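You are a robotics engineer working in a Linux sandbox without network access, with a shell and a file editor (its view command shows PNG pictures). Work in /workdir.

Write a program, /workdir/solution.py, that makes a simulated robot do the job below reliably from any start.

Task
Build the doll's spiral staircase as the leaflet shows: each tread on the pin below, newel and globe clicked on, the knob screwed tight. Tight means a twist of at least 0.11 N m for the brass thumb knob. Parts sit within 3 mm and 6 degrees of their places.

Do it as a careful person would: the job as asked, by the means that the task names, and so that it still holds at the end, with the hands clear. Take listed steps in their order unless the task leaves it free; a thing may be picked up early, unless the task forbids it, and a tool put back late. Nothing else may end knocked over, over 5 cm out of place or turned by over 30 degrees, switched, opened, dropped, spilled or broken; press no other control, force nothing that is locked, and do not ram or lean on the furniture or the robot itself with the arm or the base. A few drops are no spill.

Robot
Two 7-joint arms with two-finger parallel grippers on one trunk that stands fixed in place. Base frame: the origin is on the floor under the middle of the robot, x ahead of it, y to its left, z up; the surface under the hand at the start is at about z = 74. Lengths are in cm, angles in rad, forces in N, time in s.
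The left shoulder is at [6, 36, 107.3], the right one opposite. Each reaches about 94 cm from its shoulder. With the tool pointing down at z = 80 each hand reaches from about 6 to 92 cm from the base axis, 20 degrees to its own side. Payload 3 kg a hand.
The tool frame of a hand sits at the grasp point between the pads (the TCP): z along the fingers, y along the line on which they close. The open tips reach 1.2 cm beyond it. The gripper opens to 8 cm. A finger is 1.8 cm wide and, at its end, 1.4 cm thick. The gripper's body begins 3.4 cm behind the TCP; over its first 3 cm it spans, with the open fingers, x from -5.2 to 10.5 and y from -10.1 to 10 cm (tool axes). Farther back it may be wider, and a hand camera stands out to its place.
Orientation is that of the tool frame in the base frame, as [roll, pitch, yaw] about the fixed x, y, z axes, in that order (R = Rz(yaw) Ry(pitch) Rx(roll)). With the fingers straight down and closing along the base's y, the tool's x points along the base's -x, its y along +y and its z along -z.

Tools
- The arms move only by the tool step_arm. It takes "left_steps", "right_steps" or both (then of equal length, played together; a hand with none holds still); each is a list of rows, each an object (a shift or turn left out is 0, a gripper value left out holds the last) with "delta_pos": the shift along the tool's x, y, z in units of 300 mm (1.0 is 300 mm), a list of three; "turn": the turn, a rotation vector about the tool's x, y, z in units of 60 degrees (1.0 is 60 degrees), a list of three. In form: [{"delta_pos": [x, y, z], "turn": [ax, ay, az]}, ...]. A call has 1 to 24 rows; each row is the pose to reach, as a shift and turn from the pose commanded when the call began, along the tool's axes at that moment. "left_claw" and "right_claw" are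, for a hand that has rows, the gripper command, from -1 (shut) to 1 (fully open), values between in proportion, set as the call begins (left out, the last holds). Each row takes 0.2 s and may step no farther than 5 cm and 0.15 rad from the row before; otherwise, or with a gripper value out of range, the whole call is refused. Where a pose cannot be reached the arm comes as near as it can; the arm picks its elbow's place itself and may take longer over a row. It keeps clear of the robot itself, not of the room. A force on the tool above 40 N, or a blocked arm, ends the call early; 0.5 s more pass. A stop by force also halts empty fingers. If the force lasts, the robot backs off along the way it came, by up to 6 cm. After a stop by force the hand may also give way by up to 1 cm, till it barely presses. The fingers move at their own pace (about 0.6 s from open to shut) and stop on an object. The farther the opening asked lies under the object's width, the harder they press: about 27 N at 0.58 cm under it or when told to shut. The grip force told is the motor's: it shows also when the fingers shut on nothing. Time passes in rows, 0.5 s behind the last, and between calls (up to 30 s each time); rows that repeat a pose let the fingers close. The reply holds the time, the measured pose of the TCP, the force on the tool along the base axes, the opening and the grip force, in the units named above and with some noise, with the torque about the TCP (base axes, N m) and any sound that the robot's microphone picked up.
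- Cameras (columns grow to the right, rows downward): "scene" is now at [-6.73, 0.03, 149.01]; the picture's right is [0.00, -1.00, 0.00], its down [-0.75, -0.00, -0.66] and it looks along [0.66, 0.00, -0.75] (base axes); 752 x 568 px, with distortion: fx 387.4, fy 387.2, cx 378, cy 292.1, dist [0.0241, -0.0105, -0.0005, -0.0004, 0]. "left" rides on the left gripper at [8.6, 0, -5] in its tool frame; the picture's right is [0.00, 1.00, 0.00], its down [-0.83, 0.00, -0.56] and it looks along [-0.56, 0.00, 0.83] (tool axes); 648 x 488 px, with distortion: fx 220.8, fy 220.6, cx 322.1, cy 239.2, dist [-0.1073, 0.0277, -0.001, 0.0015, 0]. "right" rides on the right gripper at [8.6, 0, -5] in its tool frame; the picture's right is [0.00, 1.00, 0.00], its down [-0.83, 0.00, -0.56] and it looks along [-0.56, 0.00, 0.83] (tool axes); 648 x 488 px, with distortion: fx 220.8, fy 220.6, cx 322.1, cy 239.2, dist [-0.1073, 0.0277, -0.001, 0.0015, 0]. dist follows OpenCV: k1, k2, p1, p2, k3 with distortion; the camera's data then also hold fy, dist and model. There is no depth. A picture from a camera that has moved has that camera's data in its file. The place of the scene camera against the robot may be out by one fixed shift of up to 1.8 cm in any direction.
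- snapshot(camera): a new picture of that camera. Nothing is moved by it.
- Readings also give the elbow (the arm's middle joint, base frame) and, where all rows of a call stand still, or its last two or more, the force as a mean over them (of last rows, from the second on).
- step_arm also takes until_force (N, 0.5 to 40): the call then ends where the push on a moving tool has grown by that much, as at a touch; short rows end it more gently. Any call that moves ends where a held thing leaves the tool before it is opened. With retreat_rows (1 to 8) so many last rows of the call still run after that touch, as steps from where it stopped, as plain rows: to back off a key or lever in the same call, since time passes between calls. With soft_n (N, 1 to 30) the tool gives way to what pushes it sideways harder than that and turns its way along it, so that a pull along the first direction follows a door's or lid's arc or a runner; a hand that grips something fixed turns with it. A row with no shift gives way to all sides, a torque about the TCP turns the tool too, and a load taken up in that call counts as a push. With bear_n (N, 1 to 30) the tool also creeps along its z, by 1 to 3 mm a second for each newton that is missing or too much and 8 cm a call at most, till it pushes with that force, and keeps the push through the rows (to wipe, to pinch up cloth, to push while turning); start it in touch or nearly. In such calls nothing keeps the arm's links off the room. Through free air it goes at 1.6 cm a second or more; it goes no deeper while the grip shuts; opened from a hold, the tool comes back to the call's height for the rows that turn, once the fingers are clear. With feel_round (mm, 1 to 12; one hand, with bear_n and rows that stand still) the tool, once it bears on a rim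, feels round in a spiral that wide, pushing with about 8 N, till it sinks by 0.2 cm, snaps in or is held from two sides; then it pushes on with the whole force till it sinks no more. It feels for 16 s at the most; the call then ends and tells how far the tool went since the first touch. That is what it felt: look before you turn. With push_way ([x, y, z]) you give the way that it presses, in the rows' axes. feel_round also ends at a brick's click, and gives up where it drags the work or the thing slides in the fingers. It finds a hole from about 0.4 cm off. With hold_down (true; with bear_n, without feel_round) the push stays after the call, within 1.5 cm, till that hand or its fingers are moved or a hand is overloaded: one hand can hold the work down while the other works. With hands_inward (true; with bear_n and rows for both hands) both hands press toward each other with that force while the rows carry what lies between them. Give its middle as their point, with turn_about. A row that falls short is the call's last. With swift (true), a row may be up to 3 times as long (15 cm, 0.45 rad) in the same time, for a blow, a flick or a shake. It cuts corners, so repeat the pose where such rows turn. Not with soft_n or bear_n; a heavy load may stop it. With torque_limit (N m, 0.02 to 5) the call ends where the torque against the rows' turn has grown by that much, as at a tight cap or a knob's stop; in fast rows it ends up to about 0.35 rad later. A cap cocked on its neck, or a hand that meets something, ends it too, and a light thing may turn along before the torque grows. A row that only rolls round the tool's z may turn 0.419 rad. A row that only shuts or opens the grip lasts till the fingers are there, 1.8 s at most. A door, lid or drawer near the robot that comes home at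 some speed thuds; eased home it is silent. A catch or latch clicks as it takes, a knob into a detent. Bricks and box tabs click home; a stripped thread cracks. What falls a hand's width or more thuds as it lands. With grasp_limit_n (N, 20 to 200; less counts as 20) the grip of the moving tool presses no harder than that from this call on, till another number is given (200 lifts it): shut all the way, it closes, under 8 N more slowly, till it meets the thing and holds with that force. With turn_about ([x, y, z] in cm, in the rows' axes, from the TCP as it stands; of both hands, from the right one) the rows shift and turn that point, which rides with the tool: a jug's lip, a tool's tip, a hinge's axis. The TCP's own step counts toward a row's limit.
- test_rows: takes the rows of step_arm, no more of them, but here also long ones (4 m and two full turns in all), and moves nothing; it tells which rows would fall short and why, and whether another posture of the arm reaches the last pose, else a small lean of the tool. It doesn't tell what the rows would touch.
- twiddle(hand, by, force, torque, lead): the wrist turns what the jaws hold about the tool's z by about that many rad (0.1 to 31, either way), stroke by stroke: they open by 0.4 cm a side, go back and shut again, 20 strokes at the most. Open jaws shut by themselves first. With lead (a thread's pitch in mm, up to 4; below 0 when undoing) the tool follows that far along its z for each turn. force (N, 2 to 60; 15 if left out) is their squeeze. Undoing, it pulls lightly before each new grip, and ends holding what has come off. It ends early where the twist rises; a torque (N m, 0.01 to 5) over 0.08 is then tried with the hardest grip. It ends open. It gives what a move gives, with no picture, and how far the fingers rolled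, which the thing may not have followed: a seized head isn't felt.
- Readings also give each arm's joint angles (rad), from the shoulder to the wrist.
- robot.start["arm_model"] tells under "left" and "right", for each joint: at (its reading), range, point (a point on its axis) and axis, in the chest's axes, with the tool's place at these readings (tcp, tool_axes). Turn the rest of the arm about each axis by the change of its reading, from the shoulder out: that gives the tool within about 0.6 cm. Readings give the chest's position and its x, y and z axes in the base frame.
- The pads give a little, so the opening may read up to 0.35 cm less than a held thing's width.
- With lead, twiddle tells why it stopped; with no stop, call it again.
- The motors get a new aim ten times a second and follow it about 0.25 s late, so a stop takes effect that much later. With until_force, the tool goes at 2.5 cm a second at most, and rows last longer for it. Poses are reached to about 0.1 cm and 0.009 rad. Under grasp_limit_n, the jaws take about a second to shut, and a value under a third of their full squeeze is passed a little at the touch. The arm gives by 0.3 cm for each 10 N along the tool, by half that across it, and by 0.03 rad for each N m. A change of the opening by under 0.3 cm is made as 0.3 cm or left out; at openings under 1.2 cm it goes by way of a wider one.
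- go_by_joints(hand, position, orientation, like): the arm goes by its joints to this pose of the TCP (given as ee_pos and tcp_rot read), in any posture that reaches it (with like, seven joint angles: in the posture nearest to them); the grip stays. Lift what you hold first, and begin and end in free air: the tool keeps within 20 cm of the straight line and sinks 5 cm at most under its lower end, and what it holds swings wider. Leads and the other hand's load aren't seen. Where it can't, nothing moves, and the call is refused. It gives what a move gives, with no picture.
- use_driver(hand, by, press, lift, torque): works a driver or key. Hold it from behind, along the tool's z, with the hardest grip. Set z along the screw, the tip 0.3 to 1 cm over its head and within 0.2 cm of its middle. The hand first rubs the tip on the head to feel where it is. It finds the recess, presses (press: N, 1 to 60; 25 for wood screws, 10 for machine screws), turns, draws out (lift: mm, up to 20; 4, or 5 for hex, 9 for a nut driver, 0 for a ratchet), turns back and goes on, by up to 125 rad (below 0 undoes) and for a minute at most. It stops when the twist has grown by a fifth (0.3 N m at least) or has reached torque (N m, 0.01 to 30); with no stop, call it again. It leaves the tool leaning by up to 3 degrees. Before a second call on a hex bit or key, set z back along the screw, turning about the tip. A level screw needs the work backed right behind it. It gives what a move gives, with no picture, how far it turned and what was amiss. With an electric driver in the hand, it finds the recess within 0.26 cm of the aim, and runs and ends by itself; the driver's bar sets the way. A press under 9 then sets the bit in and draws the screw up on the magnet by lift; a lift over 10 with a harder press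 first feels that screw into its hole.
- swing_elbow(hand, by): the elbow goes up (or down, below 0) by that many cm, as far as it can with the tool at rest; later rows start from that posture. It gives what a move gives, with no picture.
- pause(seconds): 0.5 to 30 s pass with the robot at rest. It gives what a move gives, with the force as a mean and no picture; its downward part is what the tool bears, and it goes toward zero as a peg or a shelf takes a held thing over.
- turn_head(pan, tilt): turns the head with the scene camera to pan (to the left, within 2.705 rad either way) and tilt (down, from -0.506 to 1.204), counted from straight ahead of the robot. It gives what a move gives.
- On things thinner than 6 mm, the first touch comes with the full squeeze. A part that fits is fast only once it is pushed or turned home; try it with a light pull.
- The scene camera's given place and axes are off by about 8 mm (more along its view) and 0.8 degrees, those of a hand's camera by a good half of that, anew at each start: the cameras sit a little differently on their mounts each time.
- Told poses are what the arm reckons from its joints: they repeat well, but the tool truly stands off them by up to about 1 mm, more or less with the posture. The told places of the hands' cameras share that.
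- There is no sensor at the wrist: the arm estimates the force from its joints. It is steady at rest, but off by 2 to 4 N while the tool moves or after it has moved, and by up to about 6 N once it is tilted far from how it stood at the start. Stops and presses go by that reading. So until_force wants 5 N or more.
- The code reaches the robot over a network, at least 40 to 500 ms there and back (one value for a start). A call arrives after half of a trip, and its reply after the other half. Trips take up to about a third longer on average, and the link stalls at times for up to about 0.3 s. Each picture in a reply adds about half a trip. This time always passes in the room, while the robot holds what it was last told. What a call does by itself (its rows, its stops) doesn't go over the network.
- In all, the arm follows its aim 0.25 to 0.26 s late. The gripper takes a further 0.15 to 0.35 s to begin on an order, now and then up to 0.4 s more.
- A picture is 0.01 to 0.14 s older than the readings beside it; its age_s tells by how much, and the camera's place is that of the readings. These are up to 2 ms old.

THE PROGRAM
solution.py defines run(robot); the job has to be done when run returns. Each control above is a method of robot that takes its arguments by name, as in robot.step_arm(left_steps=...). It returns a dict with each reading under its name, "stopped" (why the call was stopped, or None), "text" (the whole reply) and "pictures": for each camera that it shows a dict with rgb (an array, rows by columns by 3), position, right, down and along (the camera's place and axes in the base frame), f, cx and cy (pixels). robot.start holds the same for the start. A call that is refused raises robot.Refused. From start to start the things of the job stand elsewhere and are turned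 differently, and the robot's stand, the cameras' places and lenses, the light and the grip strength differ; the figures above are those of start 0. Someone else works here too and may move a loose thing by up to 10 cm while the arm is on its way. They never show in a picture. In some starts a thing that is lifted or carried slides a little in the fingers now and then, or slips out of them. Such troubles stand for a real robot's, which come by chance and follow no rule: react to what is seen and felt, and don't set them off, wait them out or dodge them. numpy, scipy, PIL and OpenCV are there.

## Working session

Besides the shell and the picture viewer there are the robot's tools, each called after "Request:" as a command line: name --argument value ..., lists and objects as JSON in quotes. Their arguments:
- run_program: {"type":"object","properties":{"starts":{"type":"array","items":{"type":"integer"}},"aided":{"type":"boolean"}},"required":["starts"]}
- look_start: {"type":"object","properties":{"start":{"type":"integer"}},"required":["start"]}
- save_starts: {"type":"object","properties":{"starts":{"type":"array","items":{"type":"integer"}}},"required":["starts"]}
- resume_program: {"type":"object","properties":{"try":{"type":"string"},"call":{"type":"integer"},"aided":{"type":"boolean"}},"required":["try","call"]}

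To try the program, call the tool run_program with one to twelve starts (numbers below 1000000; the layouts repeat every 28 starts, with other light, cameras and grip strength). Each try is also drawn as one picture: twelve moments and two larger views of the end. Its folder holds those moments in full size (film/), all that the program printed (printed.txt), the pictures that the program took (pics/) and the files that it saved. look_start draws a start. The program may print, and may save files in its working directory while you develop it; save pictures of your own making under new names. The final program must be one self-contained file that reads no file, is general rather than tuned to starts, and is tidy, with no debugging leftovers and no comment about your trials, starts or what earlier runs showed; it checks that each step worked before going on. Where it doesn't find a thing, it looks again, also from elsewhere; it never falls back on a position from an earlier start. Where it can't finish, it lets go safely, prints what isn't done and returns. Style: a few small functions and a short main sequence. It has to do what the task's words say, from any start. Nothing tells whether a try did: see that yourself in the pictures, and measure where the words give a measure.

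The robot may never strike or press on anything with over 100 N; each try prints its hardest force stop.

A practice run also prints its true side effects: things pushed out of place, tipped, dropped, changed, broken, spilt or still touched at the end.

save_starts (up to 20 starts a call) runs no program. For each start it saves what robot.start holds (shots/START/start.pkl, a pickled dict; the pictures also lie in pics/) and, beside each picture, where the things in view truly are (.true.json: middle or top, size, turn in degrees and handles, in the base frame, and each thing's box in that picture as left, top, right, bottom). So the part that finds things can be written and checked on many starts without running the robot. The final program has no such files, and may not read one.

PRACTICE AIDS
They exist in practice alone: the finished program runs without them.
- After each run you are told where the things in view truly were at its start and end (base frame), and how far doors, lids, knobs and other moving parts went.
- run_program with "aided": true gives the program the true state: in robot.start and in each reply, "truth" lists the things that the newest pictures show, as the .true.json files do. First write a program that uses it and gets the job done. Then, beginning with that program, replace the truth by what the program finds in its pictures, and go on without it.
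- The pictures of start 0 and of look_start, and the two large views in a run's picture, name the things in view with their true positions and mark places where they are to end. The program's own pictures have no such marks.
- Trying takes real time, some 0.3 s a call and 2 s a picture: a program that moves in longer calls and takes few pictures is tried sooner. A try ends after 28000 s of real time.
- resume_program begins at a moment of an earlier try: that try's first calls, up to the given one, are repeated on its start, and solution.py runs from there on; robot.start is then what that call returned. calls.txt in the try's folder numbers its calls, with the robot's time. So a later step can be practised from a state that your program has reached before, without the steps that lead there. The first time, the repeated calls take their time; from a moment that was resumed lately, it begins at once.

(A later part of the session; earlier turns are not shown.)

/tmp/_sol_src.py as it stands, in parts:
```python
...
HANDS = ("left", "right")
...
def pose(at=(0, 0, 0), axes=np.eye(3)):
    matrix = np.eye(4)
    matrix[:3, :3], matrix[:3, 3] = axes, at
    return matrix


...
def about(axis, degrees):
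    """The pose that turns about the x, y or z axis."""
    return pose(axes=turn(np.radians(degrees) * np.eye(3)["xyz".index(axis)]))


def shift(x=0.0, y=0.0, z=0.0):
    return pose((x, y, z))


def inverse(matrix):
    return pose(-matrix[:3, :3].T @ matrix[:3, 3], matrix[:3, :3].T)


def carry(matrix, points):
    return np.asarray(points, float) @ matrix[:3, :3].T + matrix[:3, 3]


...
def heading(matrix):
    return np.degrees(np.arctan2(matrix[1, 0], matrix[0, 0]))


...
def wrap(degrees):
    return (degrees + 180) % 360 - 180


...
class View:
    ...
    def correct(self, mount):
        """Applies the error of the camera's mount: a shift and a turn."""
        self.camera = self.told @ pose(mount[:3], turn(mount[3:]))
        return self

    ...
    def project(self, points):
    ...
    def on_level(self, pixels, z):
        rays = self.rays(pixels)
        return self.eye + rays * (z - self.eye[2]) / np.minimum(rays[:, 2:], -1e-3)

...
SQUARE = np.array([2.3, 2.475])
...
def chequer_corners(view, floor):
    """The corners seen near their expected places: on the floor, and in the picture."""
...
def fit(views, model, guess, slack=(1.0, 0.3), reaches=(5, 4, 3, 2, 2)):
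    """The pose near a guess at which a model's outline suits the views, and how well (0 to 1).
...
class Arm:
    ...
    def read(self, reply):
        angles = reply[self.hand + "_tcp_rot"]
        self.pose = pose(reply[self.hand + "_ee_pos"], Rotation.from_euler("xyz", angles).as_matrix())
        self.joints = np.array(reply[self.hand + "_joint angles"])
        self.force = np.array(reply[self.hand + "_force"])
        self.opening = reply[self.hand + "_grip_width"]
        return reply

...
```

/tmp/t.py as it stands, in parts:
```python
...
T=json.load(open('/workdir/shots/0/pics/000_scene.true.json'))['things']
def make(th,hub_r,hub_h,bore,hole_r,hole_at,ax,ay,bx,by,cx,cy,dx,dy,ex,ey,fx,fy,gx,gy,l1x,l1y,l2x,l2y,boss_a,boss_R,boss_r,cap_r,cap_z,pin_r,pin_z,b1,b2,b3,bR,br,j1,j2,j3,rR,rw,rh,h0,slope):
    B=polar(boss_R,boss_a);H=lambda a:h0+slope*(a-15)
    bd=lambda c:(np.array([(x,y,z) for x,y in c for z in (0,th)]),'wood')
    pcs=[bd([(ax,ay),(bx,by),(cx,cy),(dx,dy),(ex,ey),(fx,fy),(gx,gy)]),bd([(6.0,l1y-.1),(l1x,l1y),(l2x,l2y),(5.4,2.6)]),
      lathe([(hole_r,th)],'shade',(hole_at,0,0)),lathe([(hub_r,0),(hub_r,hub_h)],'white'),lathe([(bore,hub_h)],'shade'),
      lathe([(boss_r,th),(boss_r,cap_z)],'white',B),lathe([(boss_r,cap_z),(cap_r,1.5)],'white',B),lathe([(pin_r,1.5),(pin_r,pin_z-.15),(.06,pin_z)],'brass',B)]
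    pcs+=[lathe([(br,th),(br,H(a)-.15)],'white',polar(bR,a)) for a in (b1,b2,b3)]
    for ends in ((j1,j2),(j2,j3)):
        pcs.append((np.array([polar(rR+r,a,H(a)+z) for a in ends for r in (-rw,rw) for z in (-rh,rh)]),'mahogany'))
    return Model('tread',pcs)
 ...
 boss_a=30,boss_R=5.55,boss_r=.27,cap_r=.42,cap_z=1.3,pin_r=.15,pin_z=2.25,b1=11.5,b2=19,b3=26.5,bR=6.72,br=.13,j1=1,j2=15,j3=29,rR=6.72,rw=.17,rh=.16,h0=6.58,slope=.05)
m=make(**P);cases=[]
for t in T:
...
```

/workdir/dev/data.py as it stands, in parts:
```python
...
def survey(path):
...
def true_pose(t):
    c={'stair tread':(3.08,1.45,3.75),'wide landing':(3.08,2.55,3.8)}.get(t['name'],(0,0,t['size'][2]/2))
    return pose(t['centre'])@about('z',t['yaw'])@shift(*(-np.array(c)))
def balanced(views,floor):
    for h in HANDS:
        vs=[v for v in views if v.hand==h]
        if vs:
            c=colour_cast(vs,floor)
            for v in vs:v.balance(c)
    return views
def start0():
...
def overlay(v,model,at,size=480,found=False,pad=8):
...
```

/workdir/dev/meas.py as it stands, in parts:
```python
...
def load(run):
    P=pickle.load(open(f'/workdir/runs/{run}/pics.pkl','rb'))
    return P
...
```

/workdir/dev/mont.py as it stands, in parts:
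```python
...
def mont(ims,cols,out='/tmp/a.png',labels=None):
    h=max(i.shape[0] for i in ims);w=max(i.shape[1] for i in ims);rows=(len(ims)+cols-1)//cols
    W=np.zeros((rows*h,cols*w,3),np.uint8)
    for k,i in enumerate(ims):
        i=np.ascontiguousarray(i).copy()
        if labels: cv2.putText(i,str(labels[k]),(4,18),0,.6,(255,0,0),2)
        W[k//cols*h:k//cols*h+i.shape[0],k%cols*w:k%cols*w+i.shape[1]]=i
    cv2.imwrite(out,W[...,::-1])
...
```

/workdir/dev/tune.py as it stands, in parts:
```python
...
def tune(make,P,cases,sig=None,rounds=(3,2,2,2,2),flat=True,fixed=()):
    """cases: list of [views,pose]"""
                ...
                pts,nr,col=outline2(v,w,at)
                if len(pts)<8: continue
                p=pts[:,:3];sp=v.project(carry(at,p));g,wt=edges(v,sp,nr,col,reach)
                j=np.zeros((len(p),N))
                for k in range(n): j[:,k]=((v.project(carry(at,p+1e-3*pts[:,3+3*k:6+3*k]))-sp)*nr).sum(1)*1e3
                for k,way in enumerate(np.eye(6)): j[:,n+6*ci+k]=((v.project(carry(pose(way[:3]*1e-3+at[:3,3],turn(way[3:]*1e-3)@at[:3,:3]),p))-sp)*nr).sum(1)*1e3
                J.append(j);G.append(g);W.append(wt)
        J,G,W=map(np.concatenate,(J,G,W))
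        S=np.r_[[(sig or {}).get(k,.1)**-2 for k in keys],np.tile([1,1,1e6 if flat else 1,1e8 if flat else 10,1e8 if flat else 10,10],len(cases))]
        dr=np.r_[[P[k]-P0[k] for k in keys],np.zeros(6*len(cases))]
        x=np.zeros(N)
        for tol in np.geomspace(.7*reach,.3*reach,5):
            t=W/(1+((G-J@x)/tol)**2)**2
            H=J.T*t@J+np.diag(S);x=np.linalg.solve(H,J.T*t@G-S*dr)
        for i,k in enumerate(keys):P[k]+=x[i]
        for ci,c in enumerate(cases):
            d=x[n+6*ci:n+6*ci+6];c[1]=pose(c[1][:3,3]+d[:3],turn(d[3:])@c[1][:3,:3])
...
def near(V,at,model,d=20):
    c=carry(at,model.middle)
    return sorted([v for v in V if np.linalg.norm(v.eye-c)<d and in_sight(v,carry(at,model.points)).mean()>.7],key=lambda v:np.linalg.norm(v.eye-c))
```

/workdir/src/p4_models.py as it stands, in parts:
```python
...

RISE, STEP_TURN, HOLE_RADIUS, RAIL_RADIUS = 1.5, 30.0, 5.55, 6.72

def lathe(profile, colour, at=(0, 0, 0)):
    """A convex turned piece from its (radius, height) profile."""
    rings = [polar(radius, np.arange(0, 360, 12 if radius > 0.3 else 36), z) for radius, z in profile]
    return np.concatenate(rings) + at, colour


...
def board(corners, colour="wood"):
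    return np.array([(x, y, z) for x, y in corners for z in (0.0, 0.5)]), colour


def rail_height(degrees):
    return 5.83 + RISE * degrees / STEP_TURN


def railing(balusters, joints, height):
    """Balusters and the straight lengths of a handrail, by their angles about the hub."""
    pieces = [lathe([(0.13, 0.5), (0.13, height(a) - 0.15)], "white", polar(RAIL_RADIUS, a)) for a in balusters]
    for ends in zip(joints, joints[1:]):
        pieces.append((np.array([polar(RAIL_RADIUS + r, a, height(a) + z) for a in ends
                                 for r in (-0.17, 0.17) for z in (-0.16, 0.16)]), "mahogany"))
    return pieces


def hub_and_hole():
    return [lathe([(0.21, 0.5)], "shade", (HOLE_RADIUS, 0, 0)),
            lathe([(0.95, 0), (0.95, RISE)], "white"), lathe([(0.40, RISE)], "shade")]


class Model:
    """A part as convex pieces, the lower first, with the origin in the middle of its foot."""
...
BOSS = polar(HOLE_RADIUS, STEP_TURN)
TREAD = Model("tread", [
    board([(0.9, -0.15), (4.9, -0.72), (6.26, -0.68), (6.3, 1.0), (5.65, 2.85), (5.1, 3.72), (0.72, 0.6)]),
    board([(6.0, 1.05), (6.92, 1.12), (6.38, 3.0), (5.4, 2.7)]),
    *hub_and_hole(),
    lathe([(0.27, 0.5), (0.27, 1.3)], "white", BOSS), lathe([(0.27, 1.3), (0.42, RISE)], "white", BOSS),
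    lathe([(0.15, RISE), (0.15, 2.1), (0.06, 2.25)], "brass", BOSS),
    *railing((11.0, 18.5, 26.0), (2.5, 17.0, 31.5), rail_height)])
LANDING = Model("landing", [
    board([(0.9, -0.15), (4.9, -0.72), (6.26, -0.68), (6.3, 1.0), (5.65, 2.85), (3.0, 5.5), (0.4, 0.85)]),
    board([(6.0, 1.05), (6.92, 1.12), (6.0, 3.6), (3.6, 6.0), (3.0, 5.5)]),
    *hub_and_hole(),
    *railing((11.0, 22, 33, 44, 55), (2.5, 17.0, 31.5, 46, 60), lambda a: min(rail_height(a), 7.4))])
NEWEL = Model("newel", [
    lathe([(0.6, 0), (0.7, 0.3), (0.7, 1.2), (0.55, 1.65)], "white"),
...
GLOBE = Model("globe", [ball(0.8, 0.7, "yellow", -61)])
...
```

View /tmp/a.png

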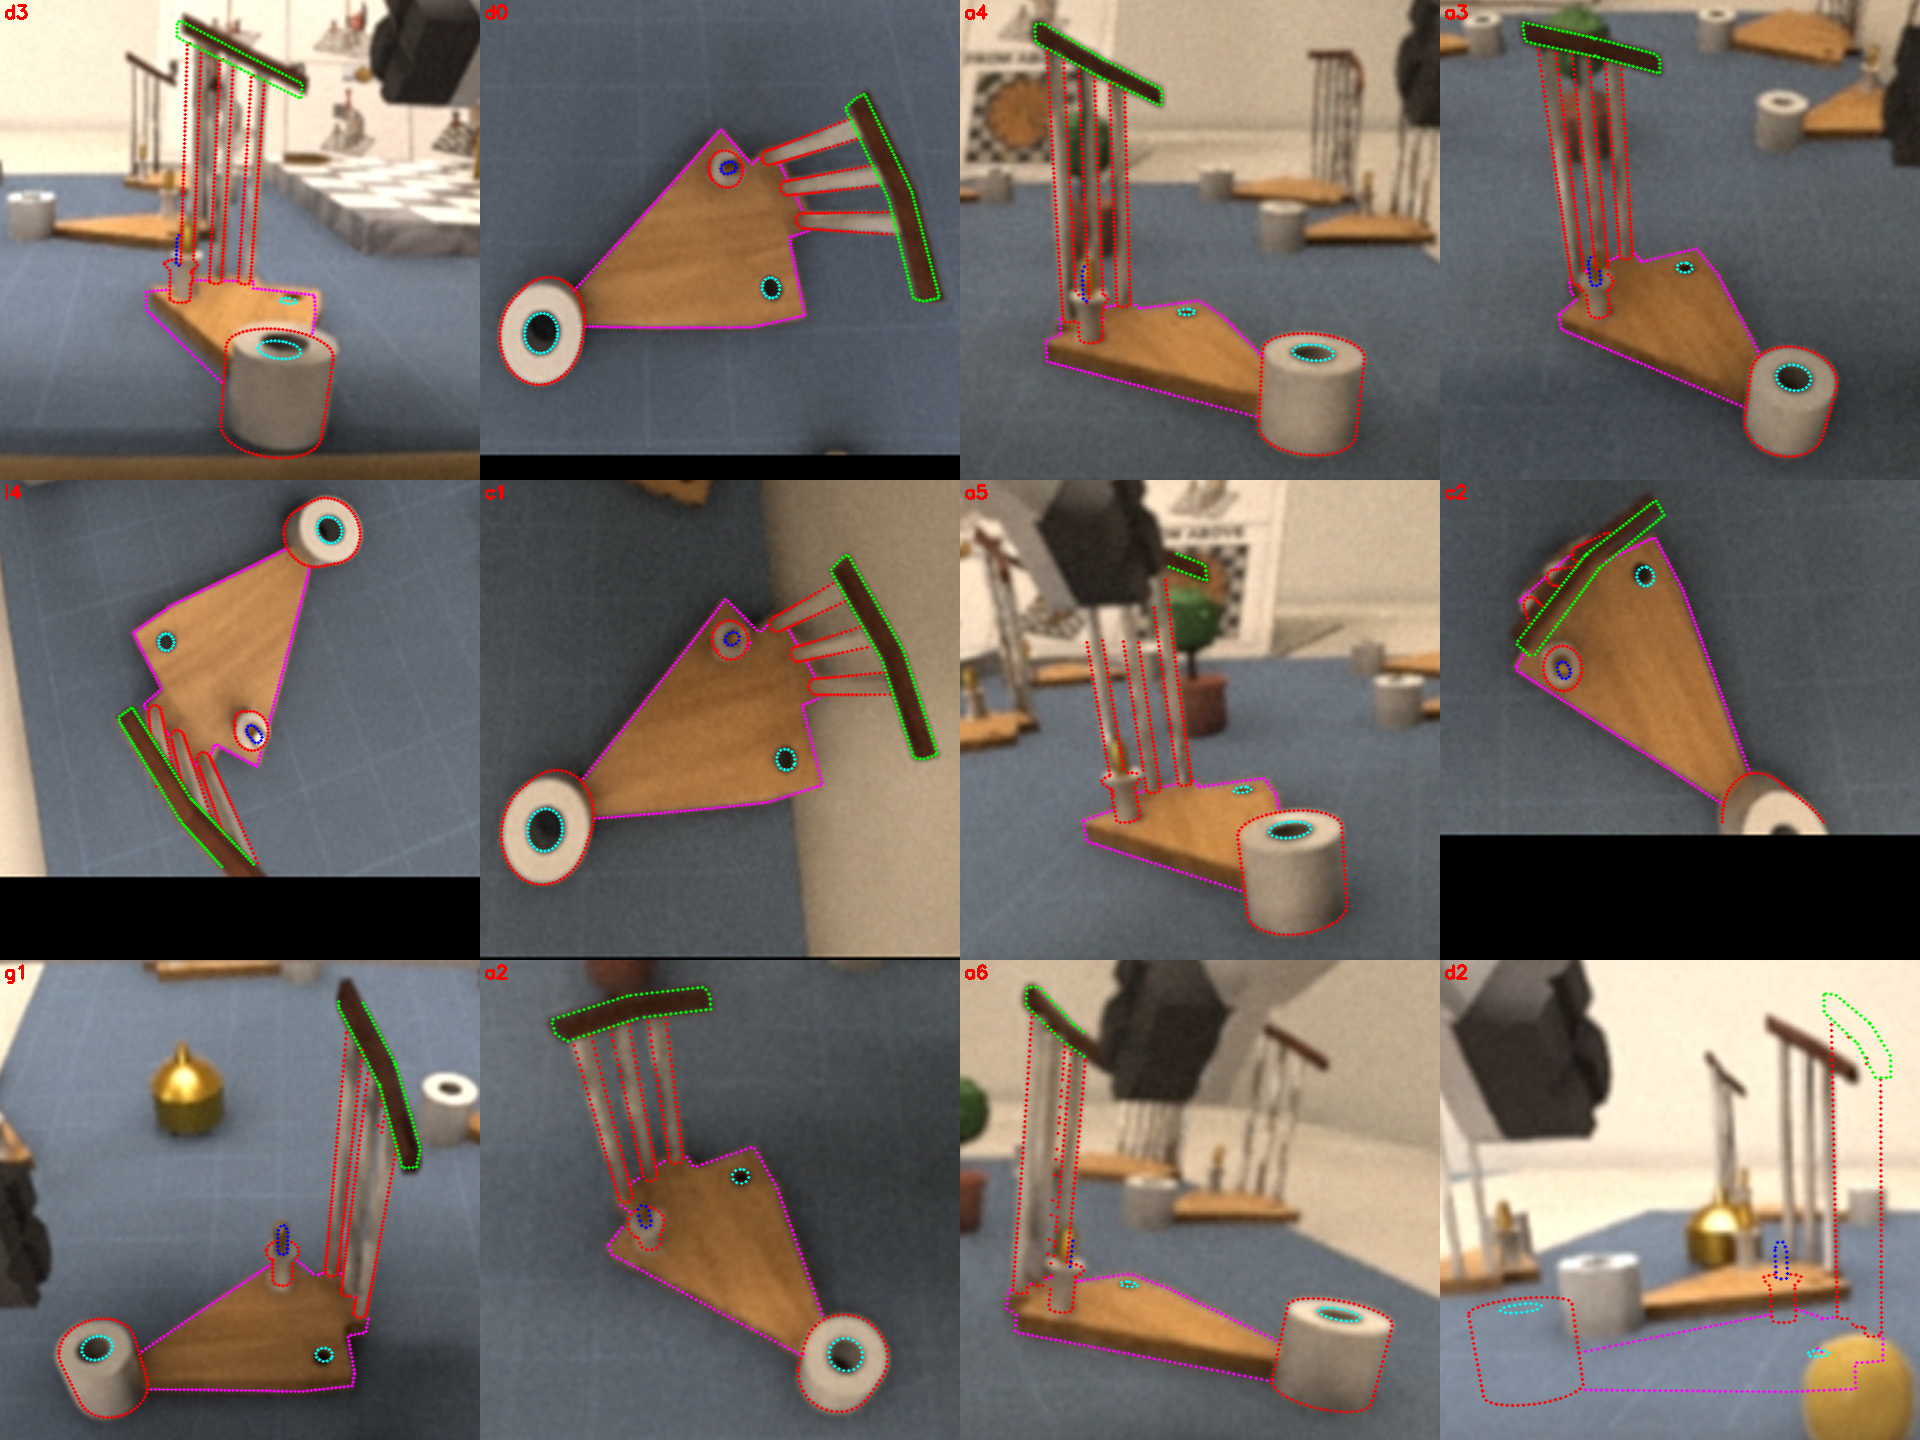

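```bash
cd /workdir/dev && cat > cases.py <<'E'
from tune import *
def datasets():
    V,floor=start0();T=json.load(open('/workdir/shots/0/pics/000_scene.true.json'))['things']
    yield 0,[v for n,v in V.items() if n not in('d2','d3')],floor,T
    for s in (3,5,10,14,17,21):
        views,floor,T,_=survey(f'/workdir/runs/008_start{s}');yield s,balanced(views,floor),floor,T
DS=list(datasets())
def cases_for(name,m,d=24,least=3,skip=()):
    out=[]
    for s,V,floor,T in DS:
        for t in T:
            if t['name']==name and t['tilt']==0 and (s,t['centre'][0]) not in skip:
                at=true_pose(t);vs=near(V,at,m,d)
                if len(vs)>=least:
                    at,q=fit(vs,m,at,((.5,.5,.2),(1e-4,1e-4,.1)));out.append([vs,at]);at_q[id(vs)]=(s,t,q)
    return out
at_q={}
def show(cases,m,n=12,size=400,cols=4):
    al=sorted([(np.linalg.norm(v.eye-carry(at,m.middle)),i,v.name,v,at) for i,(vs,at) in enumerate(cases) for v in vs],key=lambda e:e[0])[:n]
    return [overlay(v,m,at,size,pad=5) for _,_,_,v,at in al]
E
sed -i 's/np.tile(\[1,1,1e6 if flat else 1,/np.tile([1,1,10,/' tune.py
python - <<'E'
s=open('/tmp/t.py').read()
a=s.index('def make');b=s.index('m=make(**P);cases')
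open('/workdir/dev/treadpar.py','w').write('from cases import *\n'+s[a:b])
E
cat > /tmp/t2.py <<'E'
import sys;sys.path.insert(0,'/workdir/dev')
from treadpar import *
P=pickle.load(open('/tmp/P.pkl','rb'));P['hub_h']=1.5
m=make(**P);cases=cases_for('stair tread',m,23,3,skip=[(0,49.1)])
sig={k:2 for k in 'boss_a b1 b2 b3 j1 j2 j3'.split()};sig['slope']=.01
P=tune(make,P,cases,sig);P=tune(make,P,cases,sig)
for vs,at in cases: s,t,q=at_q[id(vs)];print(s,len(vs),round(q,2),at[:3,3],round(wrap(heading(at)-t['yaw']),1),carry(inverse(at),t['centre']))
pickle.dump(P,open('/tmp/P2.pkl','wb'))
E
python /tmp/t2.py
```

```text
rms 0.3223569629049883 q 0.42616316961383705 15487
th=0.478±0.010  hub_r=0.928±0.003  hub_h=1.571±0.007  bore=0.358±0.005  hole_r=0.223±0.009  hole_at=5.561±0.014  ax=0.886±0.095  ay=-0.148±0.018  bx=4.902±0.077  by=-0.715±0.015  cx=6.256±0.020  cy=-0.686±0.022  dx=6.296±0.020  dy=0.996±0.099  ex=5.703±0.058  ey=2.884±0.086  fx=5.114±0.027  fy=3.824±0.022  gx=0.763±0.072  gy=0.590±0.054  l1x=6.977±0.034  l1y=1.067±0.024  l2x=6.391±0.038  l2y=3.198±0.038  boss_a=30.072±0.139  boss_R=5.573±0.009  boss_r=0.286±0.012  cap_r=0.439±0.008  cap_z=1.303±0.055  pin_r=0.149±0.009  pin_z=2.360±0.040  b1=10.975±0.124  b2=17.978±0.123  b3=25.041±0.123  bR=6.905±0.006  br=0.178±0.002  j1=1.326±0.154  j2=14.664±0.271  j3=28.542±0.140  rR=6.872±0.005  rw=0.141±0.003  rh=0.181±0.005  h0=6.508±0.009  slope=0.053±0.001
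rms 0.3228359903328196 q 0.4264090604421668 15479
th=0.476±0.010  hub_r=0.928±0.003  hub_h=1.571±0.007  bore=0.359±0.005  hole_r=0.225±0.010  hole_at=5.563±0.014  ax=0.883±0.097  ay=-0.149±0.018  bx=4.900±0.076  by=-0.712±0.015  cx=6.255±0.020  cy=-0.682±0.022  dx=6.294±0.020  dy=0.990±0.097  ex=5.691±0.057  ey=2.876±0.086  fx=5.114±0.026  fy=3.826±0.021  gx=0.791±0.046  gy=0.616±0.036  l1x=7.019±0.040  l1y=1.064±0.025  l2x=6.377±0.037  l2y=3.232±0.036  boss_a=30.129±0.139  boss_R=5.575±0.009  boss_r=0.284±0.012  cap_r=0.440±0.008  cap_z=1.295±0.053  pin_r=0.151±0.009  pin_z=2.381±0.040  b1=11.013±0.124  b2=18.009±0.124  b3=25.065±0.124  bR=6.905±0.006  br=0.178±0.002  j1=1.358±0.153  j2=14.669±0.274  j3=28.576±0.141  rR=6.872±0.005  rw=0.140±0.003  rh=0.181±0.005  h0=6.504±0.009  slope=0.053±0.001
0 7 0.4 [45.335 17.472 74.957] 1.1 [2.872 1.47  3.743]
0 3 0.43 [ 60.381 -31.31   74.866] 0.1 [3.088 1.245 3.834]
0 10 0.45 [ 46.727 -29.816  74.93 ] 0.5 [2.943 1.575 3.77 ]
0 5 0.31 [58.654 24.    74.986] 2.8 [2.914 1.19  3.714]
0 4 0.41 [ 55.814 -11.769  74.982] -0.2 [3.112 1.214 3.718]
0 3 0.45 [66.263 15.663 75.136] 0.5 [3.153 1.713 3.563]
```

```bash
cd /workdir && python - <<'E'
s=open('src/p4_models.py').read()
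s=s.replace("1.5, 30.0, 5.55, 6.72","1.5, 30.0, 5.57, 6.89").replace("for z in (0.0, 0.5)]), colour","for z in (0.0, 0.46)]), colour")
s=s.replace("return 5.83 + RISE * degrees / STEP_TURN","return 5.73 + RISE * degrees / STEP_TURN")
s=s.replace("lathe([(0.13, 0.5), (0.13, height(a) - 0.15)]","lathe([(0.17, 0.46), (0.17, height(a) - 0.15)]").replace("for r in (-0.17, 0.17) for z in (-0.16, 0.16)","for r in (-0.15, 0.15) for z in (-0.18, 0.18)")
s=s.replace("lathe([(0.21, 0.5)]","lathe([(0.23, 0.46)]").replace("lathe([(0.95, 0), (0.95, RISE)], \"white\"), lathe([(0.40, RISE)]","lathe([(0.93, 0), (0.93, RISE)], \"white\"), lathe([(0.37, RISE)]")
a=s.index('TREAD = Model');b=s.index('LANDING = Model')
s=s[:a]+'''TREAD = Model("tread", [
    board([(0.88, -0.15), (4.9, -0.71), (6.26, -0.68), (6.3, 1.0), (5.69, 2.88), (5.11, 3.82), (0.79, 0.61)]),
    board([(6.0, 0.96), (7.02, 1.06), (6.38, 3.23), (5.4, 2.6)]),
    *hub_and_hole(),
    lathe([(0.28, 0.46), (0.28, 1.25)], "white", BOSS), lathe([(0.28, 1.25), (0.44, RISE)], "white", BOSS),
    lathe([(0.15, RISE), (0.15, 2.15), (0.06, 2.3)], "brass", BOSS),
    *railing((11, 18, 25), (1.4, 15, 28.6), rail_height)])
'''+s[b:]
open('src/p4_models.py','w').write(s)
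E
cat > /tmp/t3.py <<'E'
import sys;sys.path.insert(0,'/workdir/dev')
from cases import *
def make(ax,ay,cx,cy,ex,ey,fx,fy,gx,gy,l1x,l1y,l2x,l2y,l3x,l3y,b1,b2,b3,b4,b5,j1,j2,j3,j4,j5,h1,h2,h3,h4,h5):
    H=lambda a:np.interp(a,(j1,j2,j3,j4,j5),(h1,h2,h3,h4,h5))
    return Model('landing',[board([(.88,-.15),(ax,ay),(cx,cy),(6.3,1.0),(ex,ey),(fx,fy),(gx,gy)]),board([(6,.96),(l1x,l1y),(l2x,l2y),(l3x,l3y),(3.3,5.0)]),*hub_and_hole(),*railing((b1,b2,b3,b4,b5),(j1,j2,j3,j4,j5),H)])
P=dict(ax=4.9,ay=-.71,cx=6.26,cy=-.68,ex=5.65,ey=2.85,fx=2.7,fy=5.8,gx=.38,gy=.85,l1x=7.02,l1y=1.06,l2x=6.1,l2y=3.7,l3x=3.7,l3y=6.1,b1=11,b2=22,b3=33,b4=44,b5=55,j1=1.4,j2=15,j3=30,j4=45,j5=58.6,h1=5.8,h2=6.5,h3=7.2,h4=7.4,h5=7.4)
m=make(**P);cases=cases_for('wide landing',m,27,1)
sig={k:3 for k in P if k[0] in 'bj'};sig.update({k:.3 for k in P if k not in sig})
P=tune(make,P,cases,sig,(4,3,3,2,2,2))
m=make(**P);ims=show(cases,m,8,480)
for vs,at in cases: s,t,q=at_q[id(vs)];print(s,len(vs),round(q,2),at[:3,3],round(wrap(heading(at)-t['yaw']),1),carry(inverse(at),t['centre']))
mont(ims,4)
E
python /tmp/t3.py
```

```text
rms 0.28593470459008286 q 0.5039193731573148 1057
ax=4.911±0.259  ay=-0.719±0.058  cx=6.297±0.044  cy=-0.697±0.083  ex=5.711±0.289  ey=2.912±0.289  fx=2.543±0.065  fy=6.027±0.091  gx=0.360±0.122  gy=0.858±0.277  l1x=6.923±0.076  l1y=1.181±0.110  l2x=5.951±0.118  l2y=3.602±0.196  l3x=3.790±0.111  l3y=6.007±0.139  b1=10.244±0.602  b2=25.203±0.546  b3=31.728±0.520  b4=46.420±0.494  b5=53.250±0.514  j1=1.004±0.706  j2=14.980±0.789  j3=30.069±0.864  j4=44.942±1.388  j5=58.119±0.603  h1=5.720±0.156  h2=6.415±0.116  h3=7.184±0.078  h4=7.182±0.061  h5=7.206±0.072
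0 2 0.39 [ 70.326 -29.425  75.001] 0.4 [3.173 2.41  3.699]
```

View /tmp/a.png

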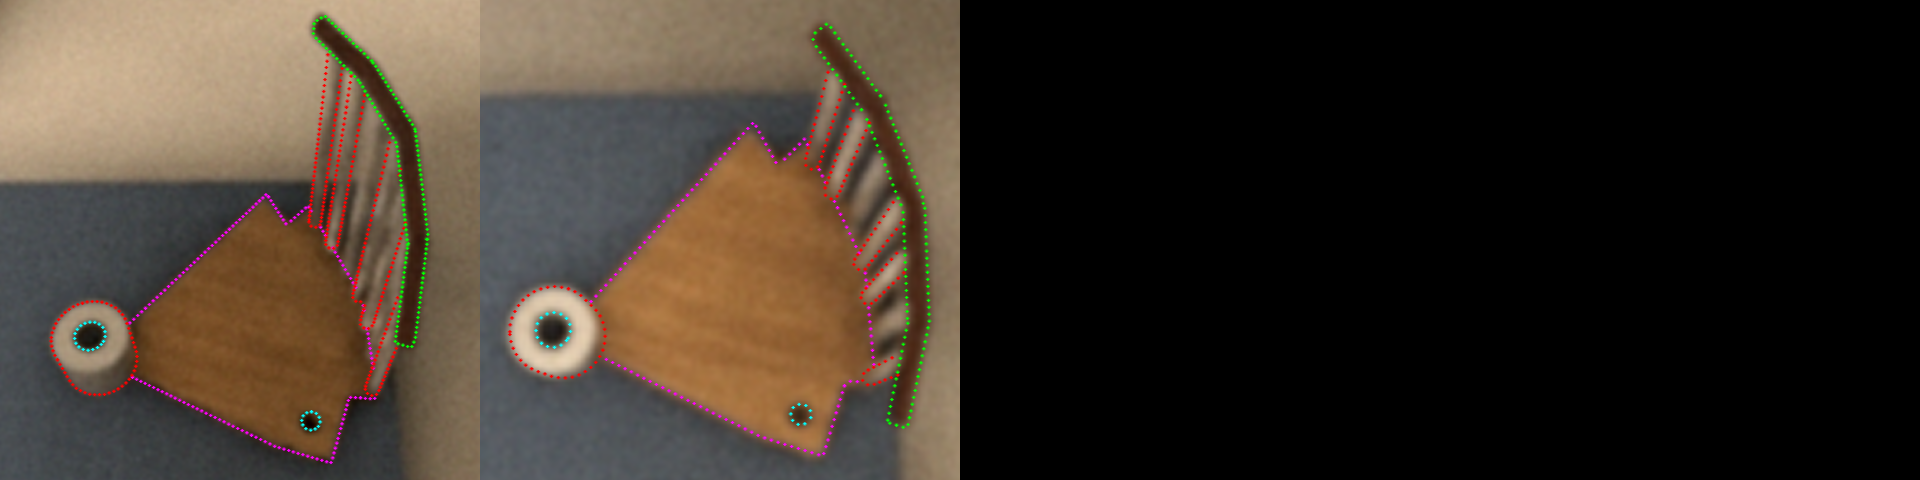

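```bash
cd /workdir && python - <<'E'
s=open('src/p4_models.py').read()
a=s.index('LANDING = Model');b=s.index('NEWEL = Model')
s=s[:a]+'''LANDING = Model("landing", [
    board([(0.88, -0.15), (4.9, -0.71), (6.26, -0.68), (6.3, 1.0), (5.69, 2.88), (2.54, 6.0), (0.36, 0.86)]),
    board([(6.0, 0.96), (7.0, 1.1), (6.6, 2.6), (5.1, 4.9), (3.8, 6.0), (3.3, 5.0)]),
    *hub_and_hole(),
    *railing(range(11, 54, 7), (1.4, 15, 30, 45, 58.6), lambda a: rail_height(min(a, 30)))])
'''+s[b:]
open('src/p4_models.py','w').write(s)
E
cat > /tmp/t3.py <<'E'
import sys;sys.path.insert(0,'/workdir/dev')
from cases import *
ims=[]
for name in ('newel post','wooden collar','tiny bay topiary','brass thumb knob'):
    m=MODELS[name];cases=cases_for(name,m,26,2);ims+=(show(cases,m,6,320)+[np.zeros((320,320,3),np.uint8)]*6)[:6]
    for vs,at in cases: s,t,q=at_q[id(vs)];print(name,s,len(vs),round(q,2),at[:3,3],carry(inverse(at),t['centre'])@at[:3,:3].T)
V=DS[0][1];at=shift(43.0,26.6,74.9)
v=[v for v in V if v.name=='g1'][0];print(v.on_level([[647-2*(504-324),487-2*(1094-976)]],75.6))
at=pose(v.on_level([[647-2*(504-324),487-2*(1094-976)]],75.6)[0]-[0,0,.7]);vs=near(V,at,GLOBE,25)
at,q=fit(vs,GLOBE,at,(.5,1e-4));print(at[:3,3],q,len(vs));ims+=show([[vs,at]],GLOBE,6,320)
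mont(ims,6)
E
python /tmp/t3.py
```

```text
newel post 0 11 0.4 [49.032  1.376 74.879] [-0.232  0.024  3.521]
newel post 3 6 0.63 [38.843  6.429 75.12 ] [-0.043 -0.029  3.28 ]
newel post 5 6 0.53 [53.896 -3.492 75.198] [-0.096 -0.108  3.202]
newel post 10 6 0.6 [43.798  1.478 75.189] [ 0.002 -0.078  3.211]
newel post 14 6 0.55 [58.845 -3.51  75.227] [-0.045 -0.09   3.173]
newel post 17 6 0.6 [58.834 -8.573 75.131] [-0.034 -0.027  3.269]
newel post 21 6 0.48 [58.828 -8.61  75.219] [-0.028  0.01   3.181]
wooden collar 0 10 0.41 [53.547  4.139 74.916] [-0.247  0.061  0.984]
wooden collar 3 3 0.56 [34.75   2.944 75.1  ] [-0.05  -0.044  0.8  ]
wooden collar 5 3 0.52 [49.176  1.489 75.105] [-0.076 -0.089  0.795]
wooden collar 14 3 0.46 [55.167  3.64  75.245] [-0.067 -0.04   0.655]
wooden collar 21 3 0.42 [56.737 -0.326 75.154] [-0.037  0.026  0.746]
tiny bay topiary 0 9 0.26 [ 59.56  -23.961  74.87 ] [-0.26  -0.039  2.53 ]
tiny bay topiary 10 4 0.32 [47.585 -7.832 75.325] [ 0.015 -0.068  2.075]
tiny bay topiary 14 4 0.38 [63.157  5.57  75.346] [-0.057 -0.07   2.054]
tiny bay topiary 17 4 0.36 [54.627 -2.906 75.218] [-0.027  0.006  2.182]
tiny bay topiary 21 3 0.3 [ 62.256 -19.216  75.28 ] [-0.056  0.016  2.12 ]
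brass thumb knob 0 3 0.25 [59.429 32.959 74.9  ] [-0.329  0.141  1.3  ]
brass thumb knob 3 3 0.44 [42.968 15.659 75.079] [-0.068 -0.059  1.121]
brass thumb knob 5 3 0.35 [47.666 -9.105 74.17 ] [-0.066 -0.095  1.13 ]
[[44.294 27.667 75.6  ]]
[44.318 27.684 75.297] 0.29343940428799514 6
```

View /tmp/a.png

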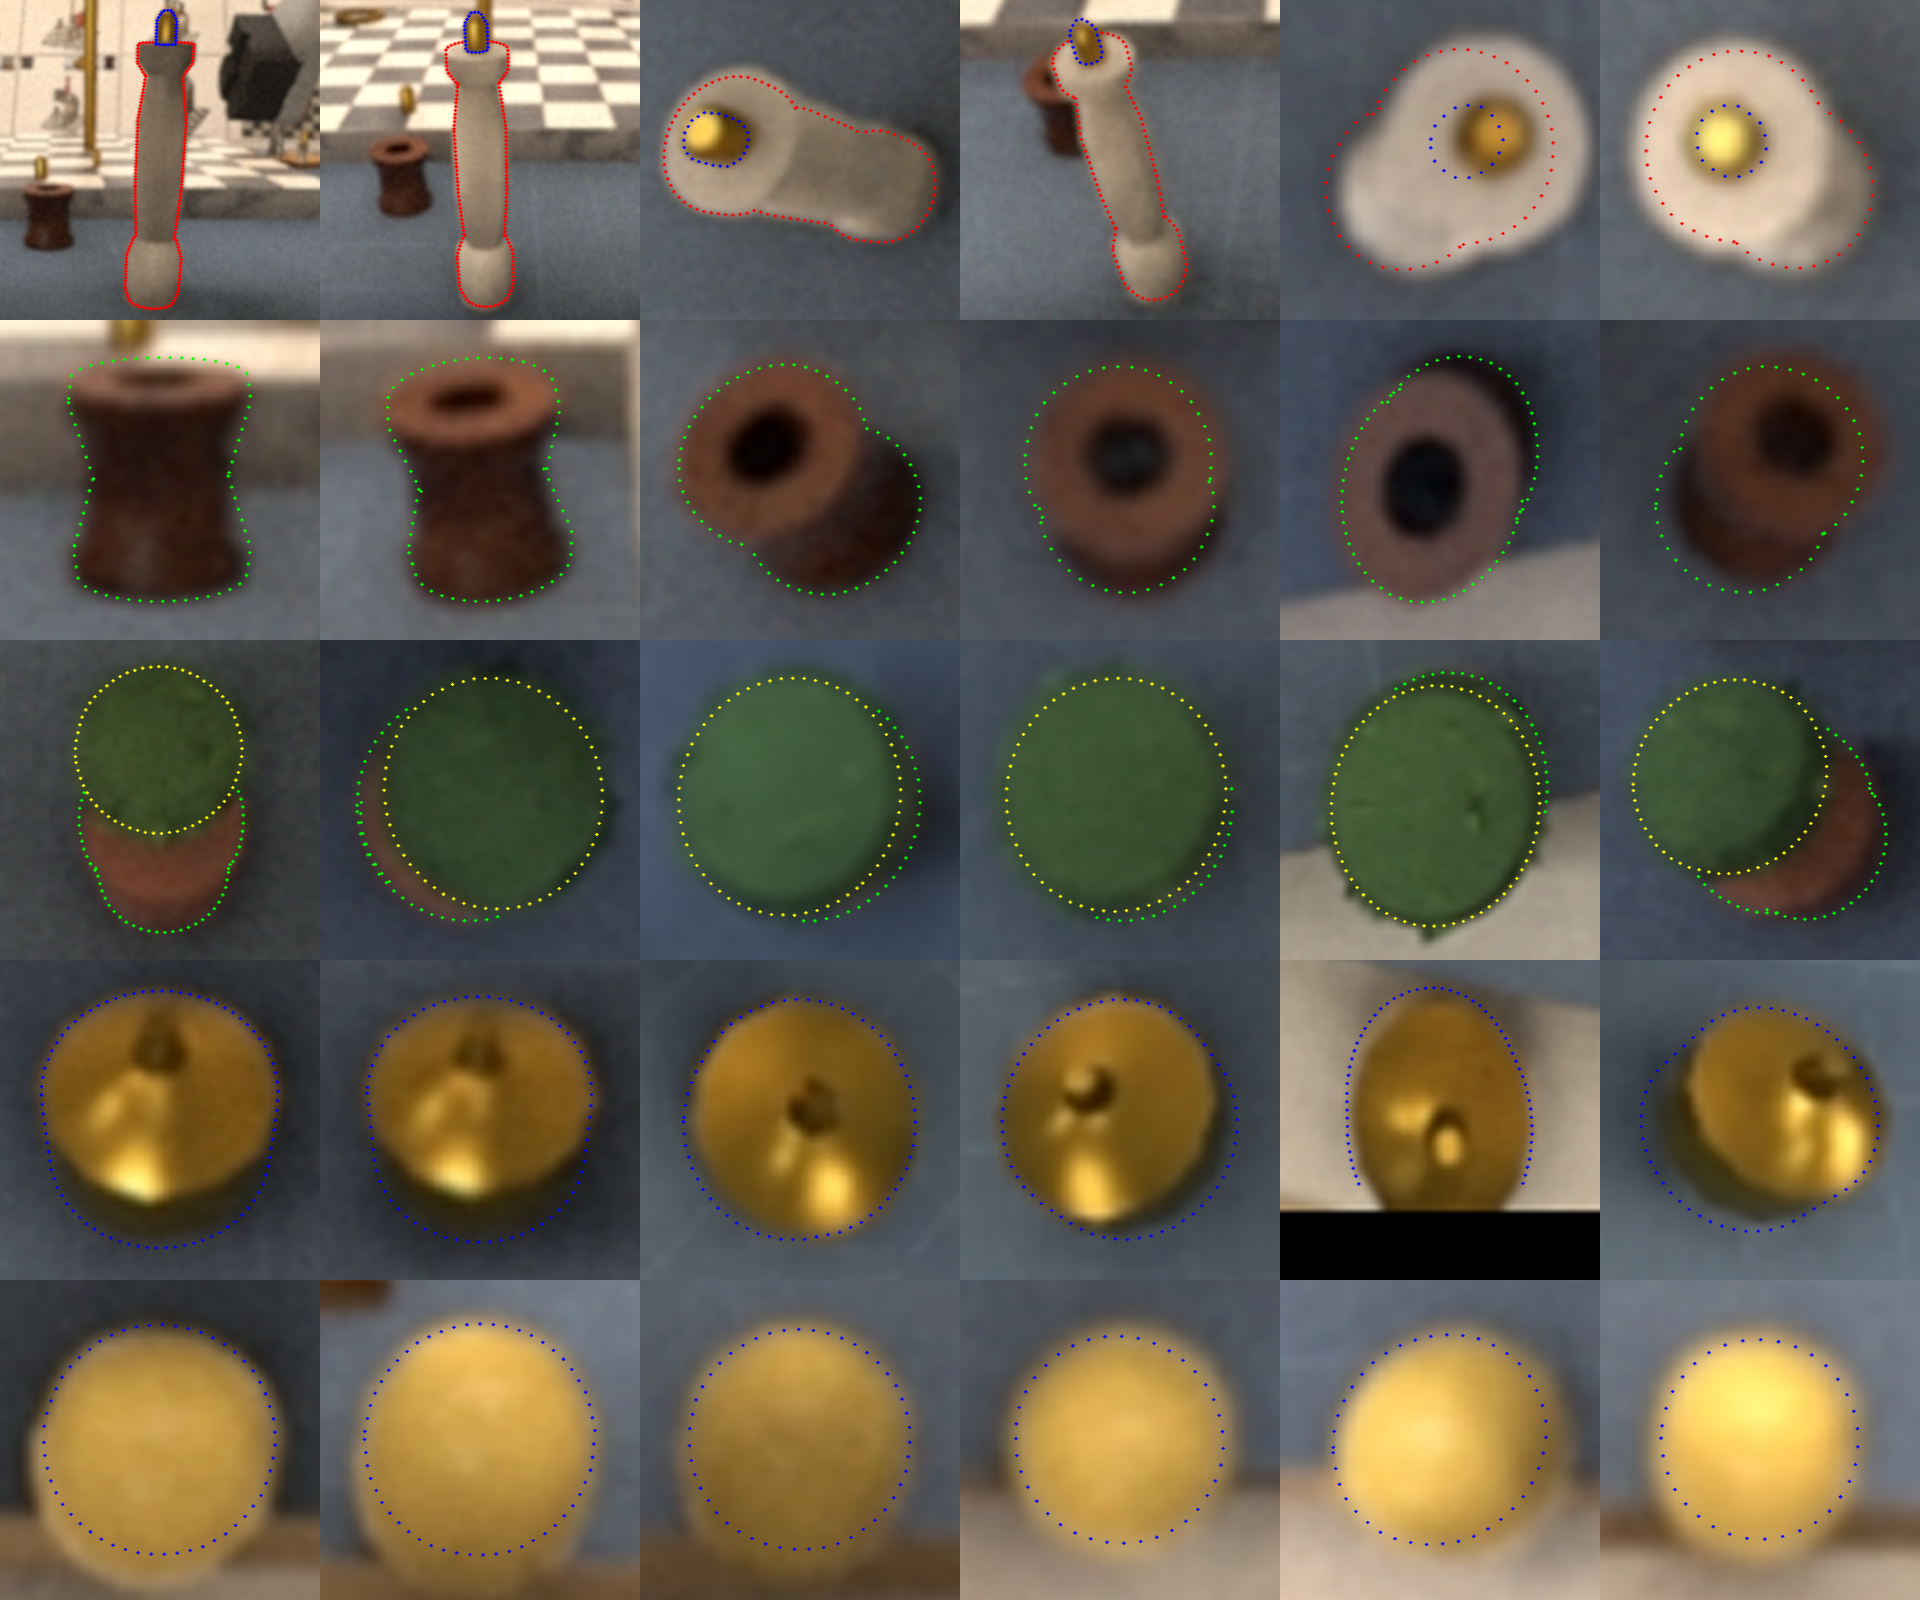

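```bash
cd /workdir && cat > /tmp/t4.py <<'E'
import sys;sys.path.insert(0,'/workdir/dev')
from cases import *
S=[]
for s,V,floor,T in DS:
    seen=[(v,*chequer_corners(v,floor)) for v in V];seen=[e for e in seen if len(e[1])>=12]
    S.append((s,floor,seen));print(s,floor[:3,3],heading(floor),len(seen),[t['centre'] for t in T if t['name']=='newel post'])
for mode in ('free','f'):
  for s,floor,seen in S:
    def mis(x):
        F=floor@pose(x[:3])@about('z',x[3]);m=dict(zip(HANDS,x[4:16].reshape(2,6)))
        out=[]
        for v,c,p in seen:
            q=v.correct(m[v.hand]).project(carry(F,c*[1+x[16],1+x[17],1]))
            if mode=='f': q=v.centre+(q-v.centre)*(1+x[18+(v.hand=='left')])
            out.append((q-p).ravel())
        return np.concatenate(out+[x[4:16]/np.tile([.5]*3+[.01]*3,2),x[18:]*10])
    r=least_squares(mis,np.zeros(20),loss='soft_l1',f_scale=.5,x_scale='jac');x=r.x
    sd=np.sqrt(np.diag(np.linalg.inv(r.jac.T@r.jac)))*.3
    print(mode,s,'floor',floor[:3,3]+x[:3],'sd',sd[:3],'sq',SQUARE*(1+x[16:18]),'f',x[18:]*100,'rms',r.fun.std().round(3),'L',x[4:7],'R',x[10:13])
E
python /tmp/t4.py
```

```text
0 [65.545  1.921 76.507] 0.0 39 [[48.8, 1.4, 78.4]]
3 [55.4    7.033 76.487] -0.05027755337331707 20 [[38.8, 6.4, 78.4]]
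5 [70.445 -2.898 76.536] -0.046756159472349915 20 [[53.8, -3.6, 78.4]]
10 [60.366  2.047 76.563] 0.030746071779641088 20 [[43.8, 1.4, 78.4]]
14 [75.399 -2.96  76.561] 0.008265137879369732 20 [[58.8, -3.6, 78.4]]
17 [75.382 -8.016 76.476] -0.0005272017705117888 20 [[58.8, -8.6, 78.4]]
21 [75.394 -8.02  76.495] 0.006807789471418346 20 [[58.8, -8.6, 78.4]]
free 0 floor [65.573  1.93  76.381] sd [0.002 0.003 0.007] sq [2.316 2.5  ] f [0. 0.] rms 0.475 L [ 0.104 -0.367  0.087] R [-0.262  0.176 -0.666]
free 3 floor [55.411  7.034 76.326] sd [0.004 0.004 0.013] sq [2.315 2.505] f [0. 0.] rms 0.266 L [0.095 0.142 0.702] R [ 0.381 -0.061 -0.623]
free 5 floor [70.453 -2.902 76.399] sd [0.005 0.004 0.013] sq [2.313 2.502] f [0. 0.] rms 0.291 L [ 0.125  0.328 -0.354] R [-0.377  0.204  0.169]
free 10 floor [60.37  2.05 76.41] sd [0.004 0.004 0.013] sq [2.314 2.504] f [0. 0.] rms 0.263 L [ 0.08  -0.143  0.268] R [0.33  0.667 0.268]
free 14 floor [75.398 -2.959 76.424] sd [0.005 0.004 0.013] sq [2.311 2.504] f [0. 0.] rms 0.32 L [-0.006 -0.302  0.512] R [ 0.42   0.117 -0.976]
free 17 floor [75.397 -8.013 76.326] sd [0.004 0.004 0.013] sq [2.313 2.502] f [0. 0.] rms 0.258 L [0.232 0.292 0.058] R [-0.305  0.338 -0.293]
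free 21 floor [75.405 -8.015 76.331] sd [0.005 0.005 0.014] sq [2.315 2.506] f [0. 0.] rms 0.366 L [-0.024 -0.008 -0.595] R [-0.16   0.215 -0.141]
f 0 floor [65.569  1.93  76.391] sd [0.002 0.003 0.007] sq [2.315 2.499] f [0.472 0.282] rms 0.472 L [ 0.101 -0.36   0.02 ] R [-0.248  0.16  -0.784]
f 3 floor [55.412  7.031 76.326] sd [0.004 0.004 0.013] sq [2.316 2.506] f [ 0.724 -0.223] rms 0.264 L [0.08  0.153 0.767] R [ 0.336 -0.096 -0.861]
f 5 floor [70.453 -2.904 76.399] sd [0.005 0.004 0.013] sq [2.313 2.502] f [ 0.519 -0.191] rms 0.289 L [ 0.11   0.338 -0.297] R [-0.407  0.179  0.004]
f 10 floor [60.37   2.048 76.409] sd [0.004 0.004 0.013] sq [2.314 2.504] f [ 0.308 -0.154] rms 0.262 L [ 0.07  -0.135  0.314] R [0.314 0.65  0.171]
f 14 floor [75.398 -2.957 76.424] sd [0.005 0.005 0.013] sq [2.312 2.504] f [-0.174  0.24 ] rms 0.319 L [ 0.006 -0.314  0.438] R [ 0.433  0.125 -0.922]
f 17 floor [75.4   -8.014 76.322] sd [0.004 0.004 0.013] sq [2.314 2.503] f [0.762 0.001] rms 0.255 L [0.228 0.288 0.053] R [-0.347  0.289 -0.545]
f 21 floor [75.405 -8.016 76.33 ] sd [0.005 0.005 0.014] sq [2.315 2.506] f [ 0.286 -0.116] rms 0.366 L [-0.032 -0.005 -0.558] R [-0.174  0.198 -0.234]
```

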